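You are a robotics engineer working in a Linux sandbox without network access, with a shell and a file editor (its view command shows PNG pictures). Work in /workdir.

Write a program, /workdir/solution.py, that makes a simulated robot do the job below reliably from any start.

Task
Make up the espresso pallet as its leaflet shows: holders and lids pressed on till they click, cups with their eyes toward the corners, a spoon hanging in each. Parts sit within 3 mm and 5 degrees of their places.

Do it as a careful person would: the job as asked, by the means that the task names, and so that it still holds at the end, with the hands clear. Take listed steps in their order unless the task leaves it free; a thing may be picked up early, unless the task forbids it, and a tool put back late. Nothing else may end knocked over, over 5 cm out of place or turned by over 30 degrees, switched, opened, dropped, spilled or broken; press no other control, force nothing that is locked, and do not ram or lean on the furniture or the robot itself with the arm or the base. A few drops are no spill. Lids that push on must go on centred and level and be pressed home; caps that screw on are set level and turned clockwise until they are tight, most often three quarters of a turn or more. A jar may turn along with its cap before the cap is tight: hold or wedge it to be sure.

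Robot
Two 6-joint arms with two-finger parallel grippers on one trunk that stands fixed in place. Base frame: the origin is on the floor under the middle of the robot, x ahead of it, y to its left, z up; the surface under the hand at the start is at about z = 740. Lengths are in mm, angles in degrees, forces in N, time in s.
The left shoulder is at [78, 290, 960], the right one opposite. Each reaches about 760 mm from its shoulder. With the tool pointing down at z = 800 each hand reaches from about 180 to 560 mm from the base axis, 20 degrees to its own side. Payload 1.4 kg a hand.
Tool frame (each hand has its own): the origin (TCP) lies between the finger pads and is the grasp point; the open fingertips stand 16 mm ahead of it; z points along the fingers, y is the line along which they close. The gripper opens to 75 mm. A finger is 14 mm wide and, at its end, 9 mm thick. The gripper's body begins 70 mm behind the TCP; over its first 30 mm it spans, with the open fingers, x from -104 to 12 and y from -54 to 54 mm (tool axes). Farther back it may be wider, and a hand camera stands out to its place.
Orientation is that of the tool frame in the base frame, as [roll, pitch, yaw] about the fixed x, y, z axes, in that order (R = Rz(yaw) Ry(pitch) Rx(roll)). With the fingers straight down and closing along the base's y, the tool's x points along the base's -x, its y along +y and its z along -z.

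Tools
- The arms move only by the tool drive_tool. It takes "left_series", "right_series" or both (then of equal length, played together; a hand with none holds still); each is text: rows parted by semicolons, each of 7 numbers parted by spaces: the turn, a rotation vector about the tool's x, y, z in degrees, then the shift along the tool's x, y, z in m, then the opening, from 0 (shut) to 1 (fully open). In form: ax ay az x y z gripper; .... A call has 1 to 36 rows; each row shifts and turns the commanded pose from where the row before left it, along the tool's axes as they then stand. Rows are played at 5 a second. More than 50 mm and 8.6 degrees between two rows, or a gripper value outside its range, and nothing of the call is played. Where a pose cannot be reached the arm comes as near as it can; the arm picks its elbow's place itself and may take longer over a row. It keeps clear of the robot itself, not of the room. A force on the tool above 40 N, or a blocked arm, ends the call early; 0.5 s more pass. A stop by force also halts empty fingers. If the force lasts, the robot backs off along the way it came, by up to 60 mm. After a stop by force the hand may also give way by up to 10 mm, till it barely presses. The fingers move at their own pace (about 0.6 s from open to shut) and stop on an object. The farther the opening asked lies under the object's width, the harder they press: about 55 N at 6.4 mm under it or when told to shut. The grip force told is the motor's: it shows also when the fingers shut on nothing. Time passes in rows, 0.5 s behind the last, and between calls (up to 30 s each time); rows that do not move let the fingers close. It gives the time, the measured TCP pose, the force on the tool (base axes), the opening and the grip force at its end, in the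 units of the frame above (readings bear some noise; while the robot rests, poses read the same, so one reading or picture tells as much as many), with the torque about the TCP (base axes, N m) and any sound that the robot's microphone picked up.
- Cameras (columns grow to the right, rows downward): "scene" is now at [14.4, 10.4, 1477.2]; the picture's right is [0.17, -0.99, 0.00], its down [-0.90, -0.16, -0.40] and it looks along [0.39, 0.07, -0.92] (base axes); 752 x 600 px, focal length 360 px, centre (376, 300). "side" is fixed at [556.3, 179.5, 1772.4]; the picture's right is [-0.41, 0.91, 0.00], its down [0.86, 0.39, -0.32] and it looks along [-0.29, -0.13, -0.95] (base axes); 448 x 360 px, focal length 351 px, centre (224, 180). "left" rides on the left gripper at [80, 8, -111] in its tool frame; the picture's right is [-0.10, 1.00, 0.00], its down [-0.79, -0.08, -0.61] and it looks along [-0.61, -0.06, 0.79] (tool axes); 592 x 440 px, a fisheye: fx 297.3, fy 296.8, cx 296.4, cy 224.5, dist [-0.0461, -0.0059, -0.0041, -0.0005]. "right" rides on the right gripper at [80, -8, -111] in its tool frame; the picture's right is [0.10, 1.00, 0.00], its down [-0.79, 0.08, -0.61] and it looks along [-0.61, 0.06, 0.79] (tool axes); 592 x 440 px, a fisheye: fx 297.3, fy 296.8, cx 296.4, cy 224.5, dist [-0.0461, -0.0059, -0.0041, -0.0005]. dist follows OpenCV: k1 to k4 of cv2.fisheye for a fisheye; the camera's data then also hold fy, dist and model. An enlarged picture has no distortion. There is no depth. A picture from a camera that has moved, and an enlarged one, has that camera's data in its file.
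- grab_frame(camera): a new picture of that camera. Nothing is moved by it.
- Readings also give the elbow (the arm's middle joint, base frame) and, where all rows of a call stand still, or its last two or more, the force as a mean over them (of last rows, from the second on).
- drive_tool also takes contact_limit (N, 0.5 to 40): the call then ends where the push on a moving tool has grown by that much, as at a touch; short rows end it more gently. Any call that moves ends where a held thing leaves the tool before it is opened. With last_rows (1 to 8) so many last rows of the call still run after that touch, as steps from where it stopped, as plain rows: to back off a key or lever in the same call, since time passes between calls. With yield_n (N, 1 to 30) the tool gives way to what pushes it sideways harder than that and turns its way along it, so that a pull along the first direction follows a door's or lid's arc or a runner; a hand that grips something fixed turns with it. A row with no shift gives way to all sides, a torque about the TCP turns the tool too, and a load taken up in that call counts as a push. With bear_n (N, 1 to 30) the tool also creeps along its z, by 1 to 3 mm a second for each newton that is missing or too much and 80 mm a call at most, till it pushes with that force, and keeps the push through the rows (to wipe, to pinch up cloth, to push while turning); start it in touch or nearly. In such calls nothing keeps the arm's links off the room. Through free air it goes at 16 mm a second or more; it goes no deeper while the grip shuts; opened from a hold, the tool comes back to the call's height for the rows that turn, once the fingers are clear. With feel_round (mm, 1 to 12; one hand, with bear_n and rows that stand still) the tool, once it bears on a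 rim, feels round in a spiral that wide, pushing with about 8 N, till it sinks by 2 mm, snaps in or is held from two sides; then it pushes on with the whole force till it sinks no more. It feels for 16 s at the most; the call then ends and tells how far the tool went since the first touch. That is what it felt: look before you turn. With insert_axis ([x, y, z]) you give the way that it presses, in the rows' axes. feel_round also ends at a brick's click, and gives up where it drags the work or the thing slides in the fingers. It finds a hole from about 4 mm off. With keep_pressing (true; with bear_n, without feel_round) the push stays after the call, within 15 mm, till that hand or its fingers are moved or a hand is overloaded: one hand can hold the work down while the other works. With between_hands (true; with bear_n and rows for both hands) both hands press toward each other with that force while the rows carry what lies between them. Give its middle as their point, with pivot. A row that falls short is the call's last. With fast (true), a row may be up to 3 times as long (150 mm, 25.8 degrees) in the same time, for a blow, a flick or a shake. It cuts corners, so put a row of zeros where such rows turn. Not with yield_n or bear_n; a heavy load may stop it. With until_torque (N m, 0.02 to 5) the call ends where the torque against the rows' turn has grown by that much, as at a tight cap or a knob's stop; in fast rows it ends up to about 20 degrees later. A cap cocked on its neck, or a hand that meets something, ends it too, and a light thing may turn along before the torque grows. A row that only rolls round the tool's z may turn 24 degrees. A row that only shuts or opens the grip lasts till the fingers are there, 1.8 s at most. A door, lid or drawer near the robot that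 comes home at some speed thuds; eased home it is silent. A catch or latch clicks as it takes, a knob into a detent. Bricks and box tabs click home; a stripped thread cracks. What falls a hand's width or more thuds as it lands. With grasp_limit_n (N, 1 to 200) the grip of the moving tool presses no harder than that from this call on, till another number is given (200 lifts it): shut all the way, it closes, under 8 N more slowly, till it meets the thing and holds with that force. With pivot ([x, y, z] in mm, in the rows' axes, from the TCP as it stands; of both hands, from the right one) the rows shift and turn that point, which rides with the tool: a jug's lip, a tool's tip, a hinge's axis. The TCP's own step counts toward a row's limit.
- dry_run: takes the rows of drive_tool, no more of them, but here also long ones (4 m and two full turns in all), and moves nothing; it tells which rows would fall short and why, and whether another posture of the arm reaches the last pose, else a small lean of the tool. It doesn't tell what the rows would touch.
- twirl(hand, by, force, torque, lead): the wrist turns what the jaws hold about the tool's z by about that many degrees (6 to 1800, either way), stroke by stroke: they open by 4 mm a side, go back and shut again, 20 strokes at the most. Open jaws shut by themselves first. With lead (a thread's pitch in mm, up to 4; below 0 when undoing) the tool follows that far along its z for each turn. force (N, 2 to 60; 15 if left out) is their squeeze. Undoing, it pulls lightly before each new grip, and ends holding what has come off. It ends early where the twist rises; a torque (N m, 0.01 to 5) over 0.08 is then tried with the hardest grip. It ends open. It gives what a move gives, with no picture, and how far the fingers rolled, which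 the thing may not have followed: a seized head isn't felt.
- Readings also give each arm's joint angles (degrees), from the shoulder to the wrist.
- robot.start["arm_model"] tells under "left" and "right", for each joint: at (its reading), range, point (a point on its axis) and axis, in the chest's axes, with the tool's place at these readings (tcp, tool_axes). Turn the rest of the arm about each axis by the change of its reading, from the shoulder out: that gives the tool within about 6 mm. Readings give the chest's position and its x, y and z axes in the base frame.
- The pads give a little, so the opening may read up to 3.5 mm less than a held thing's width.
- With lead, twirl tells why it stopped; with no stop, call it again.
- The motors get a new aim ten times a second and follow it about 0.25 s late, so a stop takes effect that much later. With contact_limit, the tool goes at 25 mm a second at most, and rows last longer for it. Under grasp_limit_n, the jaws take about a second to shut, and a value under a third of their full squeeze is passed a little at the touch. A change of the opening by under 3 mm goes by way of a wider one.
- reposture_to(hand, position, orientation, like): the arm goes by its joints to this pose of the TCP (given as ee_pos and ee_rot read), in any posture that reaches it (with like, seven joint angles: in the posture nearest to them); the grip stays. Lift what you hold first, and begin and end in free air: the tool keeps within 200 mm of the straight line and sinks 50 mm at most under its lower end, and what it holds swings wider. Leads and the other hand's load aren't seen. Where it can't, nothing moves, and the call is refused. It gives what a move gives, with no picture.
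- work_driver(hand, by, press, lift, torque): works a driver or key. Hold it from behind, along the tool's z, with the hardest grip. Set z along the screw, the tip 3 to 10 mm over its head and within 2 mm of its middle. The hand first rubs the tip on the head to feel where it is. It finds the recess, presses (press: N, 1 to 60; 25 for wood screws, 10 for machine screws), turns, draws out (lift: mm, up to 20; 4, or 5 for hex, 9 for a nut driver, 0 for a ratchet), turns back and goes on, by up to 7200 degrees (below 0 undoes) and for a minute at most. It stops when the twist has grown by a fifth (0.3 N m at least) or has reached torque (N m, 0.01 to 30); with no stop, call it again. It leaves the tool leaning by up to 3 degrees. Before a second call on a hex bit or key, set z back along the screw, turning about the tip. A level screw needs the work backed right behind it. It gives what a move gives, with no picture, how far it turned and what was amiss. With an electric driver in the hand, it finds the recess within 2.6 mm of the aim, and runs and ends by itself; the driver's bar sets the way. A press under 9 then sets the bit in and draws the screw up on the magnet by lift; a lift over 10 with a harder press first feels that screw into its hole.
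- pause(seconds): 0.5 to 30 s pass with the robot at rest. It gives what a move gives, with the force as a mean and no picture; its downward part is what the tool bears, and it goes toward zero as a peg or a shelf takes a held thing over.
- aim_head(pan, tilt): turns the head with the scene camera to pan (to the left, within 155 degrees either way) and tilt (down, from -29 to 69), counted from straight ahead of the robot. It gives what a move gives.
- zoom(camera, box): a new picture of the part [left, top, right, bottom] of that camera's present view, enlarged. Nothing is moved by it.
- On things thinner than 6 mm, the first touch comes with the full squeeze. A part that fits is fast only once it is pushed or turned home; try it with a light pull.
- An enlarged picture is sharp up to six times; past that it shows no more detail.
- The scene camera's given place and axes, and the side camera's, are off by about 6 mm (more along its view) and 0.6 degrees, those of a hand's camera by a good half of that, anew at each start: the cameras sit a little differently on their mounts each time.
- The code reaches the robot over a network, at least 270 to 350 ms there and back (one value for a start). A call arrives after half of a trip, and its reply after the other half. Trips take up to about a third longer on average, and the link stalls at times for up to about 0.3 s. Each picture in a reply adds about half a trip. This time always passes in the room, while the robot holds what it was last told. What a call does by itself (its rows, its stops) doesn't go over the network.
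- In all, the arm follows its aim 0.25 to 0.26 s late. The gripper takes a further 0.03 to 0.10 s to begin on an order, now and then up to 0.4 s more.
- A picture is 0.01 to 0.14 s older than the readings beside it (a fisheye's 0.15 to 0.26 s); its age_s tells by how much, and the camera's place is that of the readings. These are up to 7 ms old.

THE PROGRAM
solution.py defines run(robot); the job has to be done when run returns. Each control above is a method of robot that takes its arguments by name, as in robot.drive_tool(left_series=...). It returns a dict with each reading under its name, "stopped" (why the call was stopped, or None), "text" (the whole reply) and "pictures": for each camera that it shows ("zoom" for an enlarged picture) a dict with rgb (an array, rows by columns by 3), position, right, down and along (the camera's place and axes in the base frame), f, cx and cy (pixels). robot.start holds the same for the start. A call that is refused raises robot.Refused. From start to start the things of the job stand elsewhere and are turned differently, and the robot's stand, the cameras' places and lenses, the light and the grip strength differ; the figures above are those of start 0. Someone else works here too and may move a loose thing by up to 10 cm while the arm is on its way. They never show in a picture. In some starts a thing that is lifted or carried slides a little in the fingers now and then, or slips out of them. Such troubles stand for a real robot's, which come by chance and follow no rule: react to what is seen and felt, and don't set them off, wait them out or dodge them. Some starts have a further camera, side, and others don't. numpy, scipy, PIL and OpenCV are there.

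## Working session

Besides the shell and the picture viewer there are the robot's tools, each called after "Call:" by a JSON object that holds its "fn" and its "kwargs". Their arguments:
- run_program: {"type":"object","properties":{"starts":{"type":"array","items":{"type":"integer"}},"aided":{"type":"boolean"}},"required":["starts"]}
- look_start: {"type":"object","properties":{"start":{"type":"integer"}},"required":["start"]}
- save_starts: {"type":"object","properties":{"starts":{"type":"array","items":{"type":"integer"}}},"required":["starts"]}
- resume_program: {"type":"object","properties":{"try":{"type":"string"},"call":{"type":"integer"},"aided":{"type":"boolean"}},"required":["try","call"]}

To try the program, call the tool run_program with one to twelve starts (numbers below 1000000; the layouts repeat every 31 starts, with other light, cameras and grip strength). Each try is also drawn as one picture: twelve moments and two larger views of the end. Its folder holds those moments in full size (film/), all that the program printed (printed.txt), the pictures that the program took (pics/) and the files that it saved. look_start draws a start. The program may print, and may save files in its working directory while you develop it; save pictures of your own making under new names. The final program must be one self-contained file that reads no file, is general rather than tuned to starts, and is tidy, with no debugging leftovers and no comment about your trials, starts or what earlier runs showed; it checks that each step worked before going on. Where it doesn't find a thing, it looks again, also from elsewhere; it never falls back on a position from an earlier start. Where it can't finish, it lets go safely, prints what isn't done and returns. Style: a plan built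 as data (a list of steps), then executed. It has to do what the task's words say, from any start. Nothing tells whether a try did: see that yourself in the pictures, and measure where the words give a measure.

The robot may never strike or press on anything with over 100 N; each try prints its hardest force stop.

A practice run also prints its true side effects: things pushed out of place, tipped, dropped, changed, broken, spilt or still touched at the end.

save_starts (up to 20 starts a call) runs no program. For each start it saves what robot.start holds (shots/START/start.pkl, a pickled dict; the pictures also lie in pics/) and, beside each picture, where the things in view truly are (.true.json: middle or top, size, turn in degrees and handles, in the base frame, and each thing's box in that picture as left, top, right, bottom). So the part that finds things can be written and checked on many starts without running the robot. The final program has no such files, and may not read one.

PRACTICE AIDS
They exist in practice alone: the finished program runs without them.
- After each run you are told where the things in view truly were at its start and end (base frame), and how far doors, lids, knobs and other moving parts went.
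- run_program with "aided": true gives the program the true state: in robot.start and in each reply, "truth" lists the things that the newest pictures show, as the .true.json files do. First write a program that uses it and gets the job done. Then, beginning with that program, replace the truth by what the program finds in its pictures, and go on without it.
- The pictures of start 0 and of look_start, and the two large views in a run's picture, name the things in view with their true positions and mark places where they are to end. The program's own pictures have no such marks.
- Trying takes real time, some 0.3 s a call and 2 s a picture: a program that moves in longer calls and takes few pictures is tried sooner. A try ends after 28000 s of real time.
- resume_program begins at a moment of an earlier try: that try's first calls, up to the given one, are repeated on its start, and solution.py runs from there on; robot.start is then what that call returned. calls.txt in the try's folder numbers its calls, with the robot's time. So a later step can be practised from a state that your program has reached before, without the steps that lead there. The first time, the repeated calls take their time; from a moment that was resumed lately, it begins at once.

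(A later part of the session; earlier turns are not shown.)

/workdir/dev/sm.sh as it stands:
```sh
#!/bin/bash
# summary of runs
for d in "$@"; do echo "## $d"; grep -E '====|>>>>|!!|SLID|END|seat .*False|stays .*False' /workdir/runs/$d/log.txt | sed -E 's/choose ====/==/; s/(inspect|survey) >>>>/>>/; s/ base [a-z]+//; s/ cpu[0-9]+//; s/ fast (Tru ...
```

```bash
cd /workdir; bash dev/sm.sh 022_start67 022_start65
```

```text
## 022_start67
[80] >> holder [0.4 -0.1 -0.4 0.2 0. 0.2] az-104 truth [([502.0, -4.0, 780.0], -45.0, 0)] [-135.0] 0.94/162
[115] >> holder [0. 0.2 -0.2 0.6 -0.4 0.3] az153 truth [([441.0, 57.0, 780.0], -135.0, 0)] [-135.0] 0.95/165
[147] >> holder [-0. 0. -0.2 -0.2 0.2 0.4] az-28 truth [([441.0, -65.0, 780.0], -45.0, 0)] [-135.0] 0.97/166
[178] >> holder [-0.1 0.1 -0. 0.5 0.1 -0.1] az-163 truth [([381.0, -5.0, 780.0], 45.0, 0)] [-135.0] 0.96/176
[204] >> cup [-0.4 -0.2 0.2 -0.1 0.4 0.3] az-3 truth [([373.0, -5.0, 811.0], -179.0, 0)] [-135.0] 0.93/264
[204] == move left cup [629.5 170.8] h45 p31 -> [442.7 -68.8 772. ] H0 drop 0 cost 7.2 t437.2 
[229] >> cup [-1.2 0.4 0. 0.2 -0. -0.1] az-92 truth [([442.0, -72.0, 811.0], -90.0, 0)] [-135.0] 0.87/233
[268] >> cup [1.4 -0.5 1.5 -0.4 -0.6 0.3] az11 truth [([442.0, 66.0, 811.0], 90.0, 0)] [-135.0] 0.94/263
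[335] >> cup [0.6 -1.7 0.4 0.1 -0.3 -0.3] az-101 truth [([511.0, -6.0, 811.0], 0.0, 0)] [-135.0] 0.91/239
[381] >> lid [-0.1 0.6 1.4 -0. -0.2 -0. ] az95 truth [] [-135.0] 0.79/132
[443] >> lid [0. -0.3 1.1 0.5 0.2 0. ] az-76 truth [([443.0, -64.0, 847.0], -90.0, 0)] [-135.0] 0.74/123
[443] == move left lid [711.5 75.6] h-150 p49 -> [441.2 55.9 839.5] H-150 drop 0 cost 14.2 t870.2 
[470] seat lid False n4 
[493] >> lid [-0.1 -0.1 0.3 -0.1 0.5 0. ] az39 truth [([440.0, 57.0, 847.0], 96.0, 0)] [-135.0] 0.72/120
[493] == move right lid [670.5 -21.2] h30 p45 -> [503.1 -9.6 839.5] H30 drop 0 cost 13.6 t960.9 
[531] >> lid [0.3 0.8 -0.7 0.7 0.4 1.9] az-114 truth [([504.0, -5.0, 847.0], 0.0, 0)] [-135.0] 0.82/146
[531] == move right spoon [401.4 -310.8] h0 p31 -> [541.2 -10. 849.3] H-0 drop 15 cost 29.3 t1033.1 
[595] >> spoon [-3.1 -2.1 -1. 6.7 -4.6 1.2] az-87 truth [([537.0, -5.0, 823.0], 179.0, 4)] [-135.0] 0.81/88
[595] == move right spoon [435.5 -296.9] h0 p8 -> [343.9 -11.2 848.8] H180 drop 15 cost 5.9 t1122.4 
[657] >> spoon [-0.8 -0.1 -0.1 -0.4 -1.6 -0.7] az48 truth [([343.0, -7.0, 823.0], -178.0, 1)] [-135.0] 0.96/91
[657] == move left spoon [343.7 -6.9] h0 p8 -> [438.8 95.1 849.5] H180 drop 15 cost 7.4 t1208.8 
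[672] !!  spoon at corner 3: the spoon does not lie in the fingers as it should.
[693] seat spoon False n10 
[717] seat spoon False n11 
[752] == move left spoon [344.5 -15.7] h0 p8 -> [439.2 91.1 849.5] H180 drop 29 cost 9.2 t1333.4 
[762] !!  spoon at corner 3: the spoon is not to be seen.
[766] == move left spoon [345.1 -15.5] h0 p24 -> [439.5 91.5 849.5] H180 drop 15 cost 9.8 t1367.9 
[774] !!  spoon at corner 3: the spoon is not to be seen.
[778] == move left spoon [344.5 -16.4] h0 p8 -> [439. 90.2 849.5] H180 drop 29 cost 11.7 t1399.9 
[793] !!  spoon at corner 3: the fingers missed the spoon.
[798] == move left spoon [344.3 -17.5] h0 p8 -> [439.2 91.1 849.5] H180 drop 29 cost 15.3 t1443.1 
[806] !!  spoon at corner 3: the spoon is not to be seen.
[810] == move left spoon [345.2 -17.2] h-180 p-16 -> [438.5 91.5 849.5] H-0 drop 15 cost 13.8 t1476.3 
[819] !!  spoon at corner 3: the spoon is not to be seen.
[823] == move left spoon [344.8 -18.5] h0 p24 -> [439.2 89.3 849.5] H180 drop 15 cost 14.8 t1513.4 
[831] !!  spoon at corner 3: the spoon is not to be seen.
[835] == move right spoon [468.2 -277.3] h0 p8 -> [442.7 -106.5 849.1] H180 drop 15 cost 6.5 t1545.1 
[852] sight_load spoon w18.3 t4.5 d[1.2 -0.1 -0.3 3.9 -1. -0.7] SLID 0.82/75 0.32/33 0.47/29 0.91/85
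[899] >> spoon [-1.2 -0.4 -0.2 3.3 -4.3 -0.2] az-43 truth [([442.0, -103.0, 823.0], -89.0, 6)] [-135.0] 0.94/87
[912] >> spoon [-5.2 -2.1 -1.8 3.8 -7.6 -1.3] az-39 truth [] [-135.0] 0.51/46
[916] >> cup [-1.2 -0. -0.7 0.7 0.5 -3. ] az-85 truth [([509.0, -5.0, 811.0], -1.0, 0)] [-135.0] 0.92/274
[916] >> FAULT the cup at corner 1 is turned by 3.0 degrees 
[934] >> cup [-1.4 1.2 -0.7 0.8 0.5 0.1] az-86 truth [([510.0, -4.0, 811.0], 2.0, 0)] [-135.0] 0.91/270
[938] >> spoon [-4.2 0.6 2.3 -0.4 -8.1 1.1] az-88 truth [([537.0, -3.0, 823.0], -178.0, 7)] [-135.0] 0.78/101
[938] >> FAULT the spoon at corner 1 is tilted by 8.1 degrees 
[938] == straddle left spoon [532.7 -5.6] h-90 p45 -> [536.9 -6.1 849.5] H-90 drop 0 cost 5.2 t1704.3 
[960] straighten >>>> ax0 n22 from [-8.1 0.3] [([537.0, -3.0, 823.0], -178.0, 7)] to [0.2 0. ] [([537.0, -3.0, 823.0], -179.0, 2)] cup [([510.0, -4.0, 811.0], 2.0, 0)] 
[964] >> spoon [-0.7 0.5 1.2 -5.8 0.7 -1.2] az88 truth [([536.0, -3.0, 823.0], -179.0, 2)] [-135.0] 0.78/89
[964] >> FAULT the spoon at corner 1 is tilted by 5.9 degrees 
[964] == straddle right spoon [539.1 -5.3] h0 p38 -> [539.9 -5.8 850. ] H0 drop 0 cost 9.1 t1749.5 
[982] straighten >>>> ax1 n18 from [0.8 5.8] [([536.0, -3.0, 823.0], -179.0, 2)] to [7.4 -0.1] [([536.0, -3.0, 824.0], 179.0, 5)] cup [([509.0, -4.0, 811.0], 2.0, 0)] 
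[986] >> spoon [2.7 0.5 1.4 0.3 6. 0.3] az-86 truth [([536.0, -3.0, 824.0], 179.0, 5)] [-135.0] 0.81/106
[986] >> FAULT the spoon at corner 1 is tilted by 6.0 degrees 
[986] == straddle right spoon [540.9 -7.3] h90 p53 -> [538.1 -7.7 849.9] H90 drop 0 cost 5.4 t1791.7 
[1008] straighten >>>> ax0 n22 from [6. -0.3] [([536.0, -3.0, 824.0], 179.0, 5)] to [1.1 0.2] [([540.0, 2.0, 822.0], -178.0, 5)] cup [([512.0, -3.0, 812.0], 5.0, 3)] 
[1012] >> spoon [0.5 -0.5 0.7 2.9 3.9 -1.1] az-93 truth [([536.0, 1.0, 824.0], -173.0, 7)] [-135.0] 0.86/110
[1012] >> FAULT the spoon at corner 1 is tilted by 4.9 degrees 
[1017] >> cup [1.1 0.8 1. 0.3 0.3 4.9] az86 truth [([440.0, 66.0, 811.0], 94.0, 0)] [-135.0] 0.81/236
[1017] >> FAULT the cup at corner 3 is turned by 4.9 degrees 
[1034] >> cup [0.2 -0.7 1.5 -0.6 0.1 0.1] az43 truth [([443.0, 65.0, 811.0], 90.0, 0)] [-135.0] 0.82/239
[1034] == move right spoon [502.1 -259. ] h0 p31 -> [443.1 88.7 849.4] H0 drop 8 cost 25.3 t1877.9 
[1103] >> spoon [-1.1 0.2 0.2 0.7 -1.6 -1.5] az44 truth [([441.0, 91.0, 823.0], -89.0, 3)] [-135.0] 0.90/90
[1107] >> cup [0.1 0.3 1.1 0.2 0.2 0.2] az-48 truth [([443.0, -73.0, 811.0], -89.0, 0)] [-135.0] 0.81/241
[1111] >> spoon [-1.8 -0.2 -0.3 1.6 -5.4 0.5] az-48 truth [([442.0, -103.0, 823.0], -89.0, 6)] [-135.0] 0.93/84
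[1111] >> FAULT the spoon at corner 2 is tilted by 5.7 degrees 
[1111] == straddle right spoon [442.5 -106.4] h90 p16 -> [442.2 -104.6 849.5] H90 drop 0 cost 3.5 t2003.7 
[1130] straighten >>>> ax0 n19 from [5.4 1.7] [([442.0, -103.0, 823.0], -89.0, 6)] to [1.3 0.8] [([443.0, -103.0, 823.0], -90.0, 1)] cup [([443.0, -72.0, 811.0], -89.0, 0)] 
[1134] >> spoon [0.2 0.1 0.1 0.7 0. -0. ] az-44 truth [([443.0, -103.0, 823.0], -90.0, 1)] [-135.0] 0.94/93
[1140] >> cup [-0.5 1.2 1.2 0.2 0.2 12.3] az6 truth [([374.0, -7.0, 811.0], -168.0, 0)] [-135.0] 0.85/260
[1140] >> FAULT the cup at corner 4 is turned by 12.3 degrees 
[1159] >> cup [1.1 -1.8 1.6 -0.9 0.4 -0. ] az-47 truth [([372.0, -3.0, 811.0], -179.0, 0)] [-135.0] 0.92/275
[1171] >> spoon EXC [-306.4 6.4 662.6 0. 0. -178.4] az-141 truth [] [-135.0] 0.27/20
[1171] >> FAULT the spoon at corner 4 EXC 
[1171] !!  spoon at corner 4: the spoon is not in its place.
[1176] == move left spoon [440.6 89.5] h-180 p8 -> [343.1 -6.8 849.5] H180 drop 8 cost 8.4 t2135.8 
[1247] >> spoon EXC [306.8 1.3 662.6 0. 0. 168.6] az57 truth [] [-135.0] 0.37/27
[1247] >> FAULT the spoon at corner 4 EXC 
[1247] !!  spoon at corner 4: the spoon is not in its place.
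[1252] == move right spoon [443.1 -104.8] h0 p8 -> [343.8 0.5 850. ] H180 drop 8 cost 8.7 t2258.4 
[1312] >> spoon [-0.9 -0.2 -0.2 0.7 -2.4 -3.3] az48 truth [([342.0, 4.0, 823.0], 166.0, 2)] [-135.0] 0.91/85
[1317] >> cup [0.1 1.2 1.8 0.8 0.2 5.3] az72 truth [([510.0, -3.0, 811.0], 6.0, 0)] [-135.0] 0.90/270
[1317] >> FAULT the cup at corner 1 is turned by 5.3 degrees 
[1335] >> cup [0.6 1.2 1.9 -0.2 0.1 3.5] az69 truth [([510.0, -6.0, 811.0], 0.0, 0)] [-135.0] 0.77/226
[1335] >> FAULT the cup at corner 1 is turned by 3.5 degrees 
[1354] >> cup [-0.1 -4.1 0.4 -0.6 0.1 -1.5] az86 truth [([511.0, -6.0, 811.0], -3.0, 0)] [-135.0] 0.90/266
[1354] >> FAULT the cup at corner 1 is aside by 3.7 mm 
[1377] >> cup [1.5 1. 0.7 0.4 -0.3 -6.4] az-81 truth [([512.0, -4.0, 811.0], -2.0, 0)] [-135.0] 0.74/211
[1377] >> FAULT the cup at corner 1 is turned by 6.4 degrees 
[1381] >> spoon [-2.8 -2.3 -0. 9.5 -2.7 -2.9] az-82 truth [([539.0, -3.0, 823.0], -176.0, 6)] [-135.0] 0.60/59
[1381] >> FAULT the spoon at corner 1 is tilted by 9.8 degrees 
[1381] == straddle left spoon [536.8 -14.9] h0 p31 -> [539.8 -13. 850.3] H0 drop 0 cost 9.0 t2481.2 
[1411] straighten >>>> ax1 n30 from [-2.9 -9.4] [([539.0, -3.0, 823.0], -176.0, 6)] to [-5.4 -1.6] [([539.0, -4.0, 823.0], -170.0, 3)] cup [([512.0, -4.0, 811.0], -2.0, 0)] 
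[1415] >> spoon [1.2 0.4 -0.2 -1.3 1.9 1.2] az78 truth [([539.0, -4.0, 823.0], -170.0, 3)] [-135.0] 0.94/119
[1418] >> cup [2. 0.2 1.5 0.2 -0.7 11.6] az-10 truth [([439.0, 66.0, 811.0], 102.0, 0)] [-135.0] 0.91/268
[1418] >> FAULT the cup at corner 3 is turned by 11.6 degrees 
[1436] >> cup [-1.3 -0. 0.9 0.6 1.1 0.7] az58 truth [([441.0, 63.0, 811.0], 91.0, 0)] [-135.0] 0.80/233
[1436] == move left spoon [343.3 -0.3] h0 p16 -> [442. 88.7 849.4] H-180 drop 8 cost 8.7 t2584.7 
[1500] >> spoon [0.3 -0.3 0.4 0.9 -0.4 -0.7] az42 truth [([441.0, 93.0, 823.0], 90.0, 1)] [-135.0] 0.88/82
[1503] >> cup [-0.8 -0.5 2.5 0.2 -0.4 -0.8] az-107 truth [([441.0, -73.0, 811.0], -90.0, 0)] [-135.0] 0.89/261
[1503] == move right spoon [544.4 -4.4] h0 p38 -> [442.5 -106. 849.4] H-180 drop 15 cost 10.1 t2678.9 
[1510] == move right spoon [539.5 -12.1] h0 p38 -> [437.7 -104.4 849.4] H-180 drop 15 cost 9.7 t2694.3 
[1529] stays cup False 0.13/18
[1532] !!  spoon at corner 2: the spoon does not come out of the cup.
[1536] == move left spoon [543.2 -8.3] h0 p31 -> [345. 3.2 850.5] H180 drop 15 cost 13.3 t2748.6 
[1557] stays cup False 0.15/20
[1560] !!  spoon at corner 2: the spoon does not come out of the cup.
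[1564] == None 
[1564] == move right spoon [441. 87.6] h-180 p31 -> [444.3 -106.5 849.4] H-180 drop 15 cost 12.4 t2806.2 
[1584] stays cup False 0.08/10
[1587] !!  spoon at corner 2: the spoon does not come out of the cup.
[1594] >> cup [2.1 -0.3 1.2 0.6 0. -11.6] az26 truth [([371.0, -2.0, 811.0], 168.0, 0)] [-135.0] 0.85/244
[1594] >> FAULT the cup at corner 4 is turned by 11.6 degrees 
[1613] >> cup [-0.5 1.1 0.7 0.9 0.3 -1.4] az-65 truth [([373.0, -6.0, 811.0], 179.0, 0)] [-135.0] 0.92/271
[1613] == move left spoon [440.9 89.1] h0 p8 -> [345.4 -9.3 849.4] H-180 drop 15 cost 7.6 t2906.4 
[1653] seat spoon False n11 
[1672] seat spoon False n10 
[1681] !! s_time()>1100: raise RuntimeError('dev limit')
## 022_start65
[86] >> holder [-0. -0.1 0.2 -0.1 -0. 0.5] az74 truth [([358.0, 154.0, 780.0], 90.0, 0)] [-90.0] 0.95/197
[122] >> holder [0.1 -0. -0.2 -0.1 0.1 0.2] az-155 truth [([358.0, 68.0, 780.0], 0.0, 0)] [-90.0] 0.94/164
[161] >> holder [0.3 -0.1 -0.8 -0.2 0. -0.1] az-135 truth [([272.0, 154.0, 780.0], 90.0, 0)] [-90.0] 0.96/131
[188] >> holder [0.2 -0. -0.4 -0.2 0.1 -0.2] az164 truth [([272.0, 68.0, 780.0], 90.0, 0)] [-90.0] 0.95/165
[214] >> cup [0.4 0.2 0.9 0.2 -0.2 0.1] az-8 truth [([266.0, 62.0, 811.0], -135.0, 0)] [-90.0] 0.91/250
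[239] >> cup [0.5 -1.2 0.5 -0.8 -0.2 -0.2] az-35 truth [([267.0, 161.0, 811.0], 134.0, 0)] [-90.0] 0.89/245
[270] >> cup [1.1 0.4 0.8 0.6 -0.7 0.1] az-70 truth [([366.0, 61.0, 811.0], -45.0, 0)] [-90.0] 0.91/252
[296] >> cup [1.5 -0.2 0.7 -0.3 -1. 0.2] az25 truth [([365.0, 160.0, 811.0], 45.0, 0)] [-90.0] 0.92/253
[302] !!  lid at corner 4: the lid is not where it was.
[342] >> lid [0.1 -0.2 0.7 0.1 0.1 -0. ] az-82 truth [([272.0, 67.0, 847.0], -135.0, 0)] [-90.0] 0.74/127
[385] >> lid [-0.1 -0.2 0.7 0.1 0.4 0.2] az-97 truth [([273.0, 155.0, 847.0], 134.0, 0)] [-90.0] 0.91/155
[419] >> lid [0. -0.1 0.3 0. -0. 0.9] az-124 truth [([359.0, 66.0, 847.0], -45.0, 0)] [-90.0] 0.94/161
[456] >> lid [-0.1 0.2 0.3 -0.1 0.5 -0.5] az83 truth [] [-90.0] 0.89/152
[456] == move right spoon [512. -154.6] h0 p16 -> [233.1 32.8 849.7] H180 drop 15 cost 6.2 t896.3 
[518] >> spoon [-1.2 -0.4 -0.2 0.9 -3.8 0.1] az49 truth [([244.0, 40.0, 823.0], -135.0, 4)] [-90.0] 0.92/83
[519] == move left spoon [232.7 33.3] h0 p8 -> [373.2 33.6 849.6] H0 drop 8 cost 8.4 t986.0 
[575] >> spoon [-1.6 -0.6 0.4 2.6 -4.7 -1.1] az-46 truth [([385.0, 42.0, 823.0], 133.0, 5)] [-90.0] 0.89/90
[575] == move right spoon [514. -116.5] h0 p16 -> [233.4 32. 850.2] H180 drop 15 cost 6.4 t1078.2 
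[624] seat spoon False n10 
[672] >> spoon [-1.7 -0.3 -0.3 1.3 -4.5 -5. ] az50 truth [([244.0, 40.0, 823.0], -141.0, 4)] [-90.0] 0.93/80
[672] == move left spoon [230.7 32.7] h0 p-0 -> [373.1 174.9 849.4] H-0 drop 8 cost 8.0 t1200.7 
[688] sight_load spoon w18.0 t26.2 d[-4.8 -0.1 -0.6 -0.3 -26.4 0.2] SLID 0.42/30 0.47/41 0.65/35 0.63/34
[697] sight_load spoon w17.9 t3.1 d[-0.5 -0.1 -0.9 0.2 -4.3 0.1] SLID 0.66/31 0.59/32 0.47/28 0.70/33
[712] seat spoon False n5 
[716] sight_load spoon w17.9 t22.3 d[6.6 0.3 9.6 -0.5 20.6 -0.6] SLID 0.55/26 0.36/8 0.68/30 0.66/29
[720] sight_load spoon w17.9 t25.3 d[-3. 0.1 -3. -2.2 22. -1.1] SLID 0.80/60 0.77/49 0.61/43 0.85/63
[725] sight_load spoon w18.1 t7.8 d[0.9 -0.2 0.2 -0.9 6.2 -0.2] SLID 0.70/63 0.78/72 0.74/69 0.79/71
[730] sight_load spoon w17.7 t17.2 d[-1.4 -0.2 -3.4 -2.1 15.8 -0.6] SLID 0.81/75 0.80/77 0.76/80 0.83/78
[733] !!  spoon at corner 1: the spoon has left the fingers.
[753] >> spoon EXC [-191.3 -38.2 662.6 0. 0. -145.4] az-169 truth [] [-90.0] 0.36/30
[759] >> spoon [0.2 -0.7 -0.2 4.3 0.6 -0.9] az41 truth [] [-90.0] 0.54/55
[760] == move left spoon [520.2 -40.4] h0 p31 -> [236.8 171. 849.4] H-180 drop 15 cost 8.8 t1363.3 
[817] >> spoon EXC [0. 0. -0. -0. 0. -0.] az-4 truth [([247.0, 183.0, 858.0], 135.0, 0)] [-90.0] 
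[817] >> FAULT the spoon at corner 3 EXC 
[817] !!  spoon at corner 3: the left arm was stopped: out of reach.
[825] >> spoon [-2.1 -0.1 -0.3 0.4 -6. -1.3] az47 truth [([247.0, 182.0, 823.0], 134.0, 5)] [-90.0] 0.91/81
[825] == move right spoon [519.4 -80.7] h0 p24 -> [229. 32.9 850.9] H-180 drop 15 cost 6.7 t1462.8 
[844] sight_load spoon w17.7 t3.1 d[-2.8 0.4 1.8 2.3 1.2 -1. ] SLID 0.61/65 0.85/99 0.64/61 0.89/103
[897] >> spoon [-0.2 0.1 -0.2 -2.1 -0.4 -2.1] az48 truth [([240.0, 44.0, 823.0], -146.0, 2)] [-90.0] 0.92/91
[901] >> cup [1.7 -0.6 1.2 -0.1 0.2 -0.6] az-51 truth [([365.0, 61.0, 811.0], -45.0, 0)] [-90.0] 0.76/229
[906] >> spoon [-2. -0.5 0.4 1.9 -5.6 0.4] az-51 truth [([385.0, 42.0, 823.0], 134.0, 6)] [-90.0] 0.89/92
[906] >> FAULT the spoon at corner 2 is tilted by 5.9 degrees 
[906] == straddle right spoon [370.6 31.8] h90 p16 -> [372.4 30.8 849.4] H90 drop 0 cost 3.5 t1576.0 
[920] straighten >>>> ax0 n14 from [-5.6 -1.9] [([385.0, 42.0, 823.0], 134.0, 6)] to [1.1 -0.7] [([384.0, 43.0, 824.0], 133.0, 4)] cup [([365.0, 61.0, 811.0], -46.0, 0)] 
[925] >> spoon [0.9 -0.7 0.2 3.8 3.1 -0.5] az-42 truth [([384.0, 43.0, 824.0], 133.0, 4)] [-90.0] 0.93/82
[925] >> FAULT the spoon at corner 2 is tilted by 4.9 degrees 
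[925] == straddle left spoon [372.7 29.9] h90 p8 -> [372.5 31. 849.3] H90 drop 0 cost 3.6 t1604.9 
[943] straighten >>>> ax0 n18 from [3.1 -3.9] [([384.0, 43.0, 824.0], 133.0, 4)] to [1.2 -5.4] [([384.0, 42.0, 823.0], 134.0, 3)] cup [([365.0, 61.0, 811.0], -46.0, 0)] 
[947] >> spoon [-1.5 -2.2 -0.3 1.1 6.6 1.4] az-69 truth [([384.0, 42.0, 823.0], 134.0, 3)] [-90.0] 0.75/40
[947] >> FAULT the spoon at corner 2 is aside by 4.8 mm 
[947] == straddle right spoon [370.4 27.5] h90 p16 -> [373. 27.9 849. ] H90 drop 0 cost 3.8 t1643.5 
[964] straighten >>>> ax0 n17 from [6.6 -1. ] [([384.0, 42.0, 823.0], 134.0, 3)] to [0.9 -0. ] [([383.0, 42.0, 823.0], 136.0, 2)] cup [([365.0, 61.0, 811.0], -46.0, 0)] 
[969] >> spoon [0.5 -0.4 0.2 0.9 2.5 2.7] az-43 truth [([383.0, 42.0, 823.0], 136.0, 2)] [-90.0] 0.87/82
[973] >> cup [0.4 -1.3 -0.1 0.5 0.8 5.5] az42 truth [([365.0, 159.0, 811.0], 50.0, 0)] [-90.0] 0.93/272
[973] >> FAULT the cup at corner 1 is turned by 5.5 degrees 
[994] >> cup [1.2 0.4 1.1 0.1 0.5 0.1] az42 truth [([365.0, 160.0, 811.0], 45.0, 0)] [-90.0] 0.85/248
[998] >> spoon [2.8 -4.4 -0.3 9.1 1.8 2.5] az42 truth [] [-90.0] 0.52/55
[998] >> FAULT the spoon at corner 1 is tilted by 9.2 degrees 
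[998] == straddle left spoon [380.9 168.6] h-180 p-16 -> [375.8 169.8 849.5] H180 drop 0 cost 4.9 t1747.8 
[1011] straighten >>>> ax1 n13 from [2. -9.] [] to [-4.4 0.6] [] cup [([365.0, 160.0, 811.0], 45.0, 0)] 
[1015] >> spoon [-0.7 -3. 1.5 5.2 -1.2 -0.9] az40 truth [] [-90.0] 0.57/62
[1015] >> FAULT the spoon at corner 1 is tilted by 5.3 degrees 
[1015] == straddle left spoon [377.7 167.3] h-180 p-16 -> [376.2 170. 849.7] H180 drop 0 cost 5.4 t1776.4 
[1030] straighten >>>> ax1 n15 from [-1.2 -5.2] [] to [-4. -0.2] [] cup [([365.0, 160.0, 811.0], 45.0, 0)] 
[1034] >> spoon [-0.7 -2.9 1.4 5.4 -1.2 -0.8] az40 truth [] [-90.0] 0.56/61
[1034] >> FAULT the spoon at corner 1 is tilted by 5.5 degrees 
[1034] == straddle left spoon [377.6 167.2] h-180 p-16 -> [376.2 169.7 849.7] H180 drop 0 cost 5.6 t1808.6 
[1050] straighten >>>> ax1 n16 from [-1.2 -5.3] [] to [-7.2 -0.5] [] cup [([365.0, 160.0, 811.0], 45.0, 0)] 
[1054] >> spoon [0.8 -2.7 0.9 3.7 1.5 0.5] az40 truth [] [-90.0] 0.57/59
[1054] >> FAULT the spoon at corner 1 is tilted by 4.0 degrees 
[1057] >> cup [0.4 -1.6 1. -0.5 1. -0.4] az-47 truth [([268.0, 160.0, 811.0], 135.0, 0)] [-90.0] 0.86/255
[1061] >> spoon [-1.9 -0. -0.4 -0.1 -6.2 0.5] az-48 truth [([247.0, 182.0, 823.0], 134.0, 6)] [-90.0] 0.94/83
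[1061] >> FAULT the spoon at corner 3 is tilted by 6.2 degrees 
[1061] == straddle left spoon [235.7 173.5] h-90 p8 -> [237.1 172.1 849.5] H-90 drop 0 cost 3.2 t1855.4 
[1079] straighten >>>> ax0 n18 from [6.2 -0.1] [([247.0, 182.0, 823.0], 134.0, 6)] to [0.3 9.1] [([246.0, 182.0, 823.0], 133.0, 3)] cup [([268.0, 160.0, 811.0], 135.0, 0)] 
[1083] >> spoon [0.8 -0.2 0. 0.4 2.6 -2.6] az42 truth [([246.0, 182.0, 823.0], 133.0, 3)] [-90.0] 0.93/93
[1086] >> cup [2. -0.9 2.2 -1.3 0.9 -10.1] az-52 truth [([265.0, 62.0, 811.0], -145.0, 0)] [-90.0] 0.82/244
[1086] >> FAULT the cup at corner 4 is aside by 2.8 mm 
[1105] >> cup [0.4 0.3 1.5 -1. 0.6 -0.4] az-48 truth [([267.0, 61.0, 811.0], -135.0, 0)] [-90.0] 0.79/234
[1109] >> spoon [-0.7 0.5 -0.1 -1.8 -2.2 0.3] az-48 truth [([246.0, 39.0, 823.0], -135.0, 2)] [-90.0] 0.93/87
[1114] >> cup [1.3 -0.1 0.7 0.8 1.5 -1.2] az-45 truth [([365.0, 61.0, 811.0], -46.0, 0)] [-90.0] 0.85/250
[1114] >> FAULT the cup at corner 2 is aside by 2.6 mm 
[1133] >> cup [0.9 -0.9 1.3 0.8 0.2 0.4] az-47 truth [([364.0, 60.0, 811.0], -45.0, 0)] [-90.0] 0.84/250
[1138] >> spoon [-0.3 0.2 0.1 -1. -0.8 2.7] az-48 truth [([383.0, 41.0, 823.0], 138.0, 1)] [-90.0] 0.96/95
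[1142] >> cup [1.3 0.4 0.9 -0.4 1.2 0. ] az48 truth [([365.0, 160.0, 811.0], 45.0, 0)] [-90.0] 0.90/265
[1146] >> spoon [0.3 0.1 1.3 -2.9 7.8 -0.7] az47 truth [] [-90.0] 0.57/42
[1146] >> FAULT the spoon at corner 1 is aside by 3.5 mm 
[1146] == straddle left spoon [375.2 170.9] h-90 p8 -> [375. 170.6 849.5] H-90 drop 0 cost 3.2 t2035.1 
[1150] straighten >>>> ax0 n4 from [7.8 2.8] [] to [-0. -0.] [] cup [([365.0, 160.0, 811.0], 45.0, 0)] 
[1150] !!  spoon at corner 1: the spoon is not to be seen.
[1158] >> spoon [-0.8 -1.5 -0.1 7.4 -1.2 1.3] az48 truth [] [-90.0] 0.52/55
[1158] >> FAULT the spoon at corner 1 is tilted by 7.5 degrees 
[1158] == straddle left spoon [375.5 169.5] h-180 p-16 -> [375. 171.1 849.7] H-180 drop 0 cost 5.8 t2062.7 
[1171] straighten >>>> ax1 n13 from [-1.2 -7.4] [] to [-4.5 -0.4] [] cup [([365.0, 160.0, 811.0], 45.0, 0)] 
[1175] >> spoon [0.5 -2.5 0.8 3.7 -0.1 0.2] az41 truth [] [-90.0] 0.56/57
[1178] >> cup [-0. -1.4 0.4 -0. 0.5 -0.8] az-48 truth [([268.0, 160.0, 811.0], 135.0, 0)] [-90.0] 0.84/248
[1182] >> spoon [0.6 0.2 -0. -0.5 2.3 -1.1] az-48 truth [([246.0, 182.0, 823.0], 133.0, 3)] [-90.0] 0.86/85
[1186] >> cup [0.3 0.3 1.2 0.6 0.6 -1.1] az-49 truth [([267.0, 61.0, 811.0], -135.0, 0)] [-90.0] 0.82/243
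[1190] >> spoon [-0.9 0.4 -0.2 -1.6 -2.1 1.2] az-48 truth [([246.0, 39.0, 823.0], -135.0, 2)] [-90.0] 0.84/78
[1194] >> cup [0.9 -0.7 0.6 0.5 0.3 0.4] az-47 truth [([364.0, 60.0, 811.0], -45.0, 0)] [-90.0] 0.85/252
[1199] >> spoon [-0.4 0.3 0.1 -1.1 -0.7 3. ] az-47 truth [([383.0, 41.0, 823.0], 138.0, 1)] [-90.0] 0.96/94
[1203] >> cup [1.4 0.8 1.3 -0.6 -0. 0.5] az48 truth [([365.0, 160.0, 811.0], 45.0, 0)] [-90.0] 0.89/262
[1203] >>>> JOB DONE dict_values([None, None, None, None, None, None, None, None, None, None, None, None, None, None, None, None, None]) 2534.842016220093 [('plate', -90.0, 0)
[1203] == straddle left spoon [377.5 169.5] h-90 p8 -> [375.4 170.9 849.4] H-90 drop 0 cost 3.5 t2167.9 
[1203] >>>> INDUCE 0 6
[1219] straighten >>>> ax0 n16 from [-0.1 -3.7] [] to [7. -6.4] [] cup [([365.0, 160.0, 811.0], 45.0, 0)] 
[1223] >> spoon [1. -2.7 2.1 0. 8. 1.2] az44 truth [] [-90.0] 0.58/48
[1223] == straddle left spoon [377.8 171.4] h-90 p8 -> [375.2 172.6 850. ] H-90 drop 0 cost 3.5 t2201.3 
[1227] straighten >>>> ax0 n4 from [8. 0.1] [] to [0. 0.] [] cup [([365.0, 160.0, 811.0], 45.0, 0)] 
[1227] !! trouble the spoon is not to be seen
[1230] !! The pallet is made up.
[1231] END t 2223.0 cpu 412.173090607
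```

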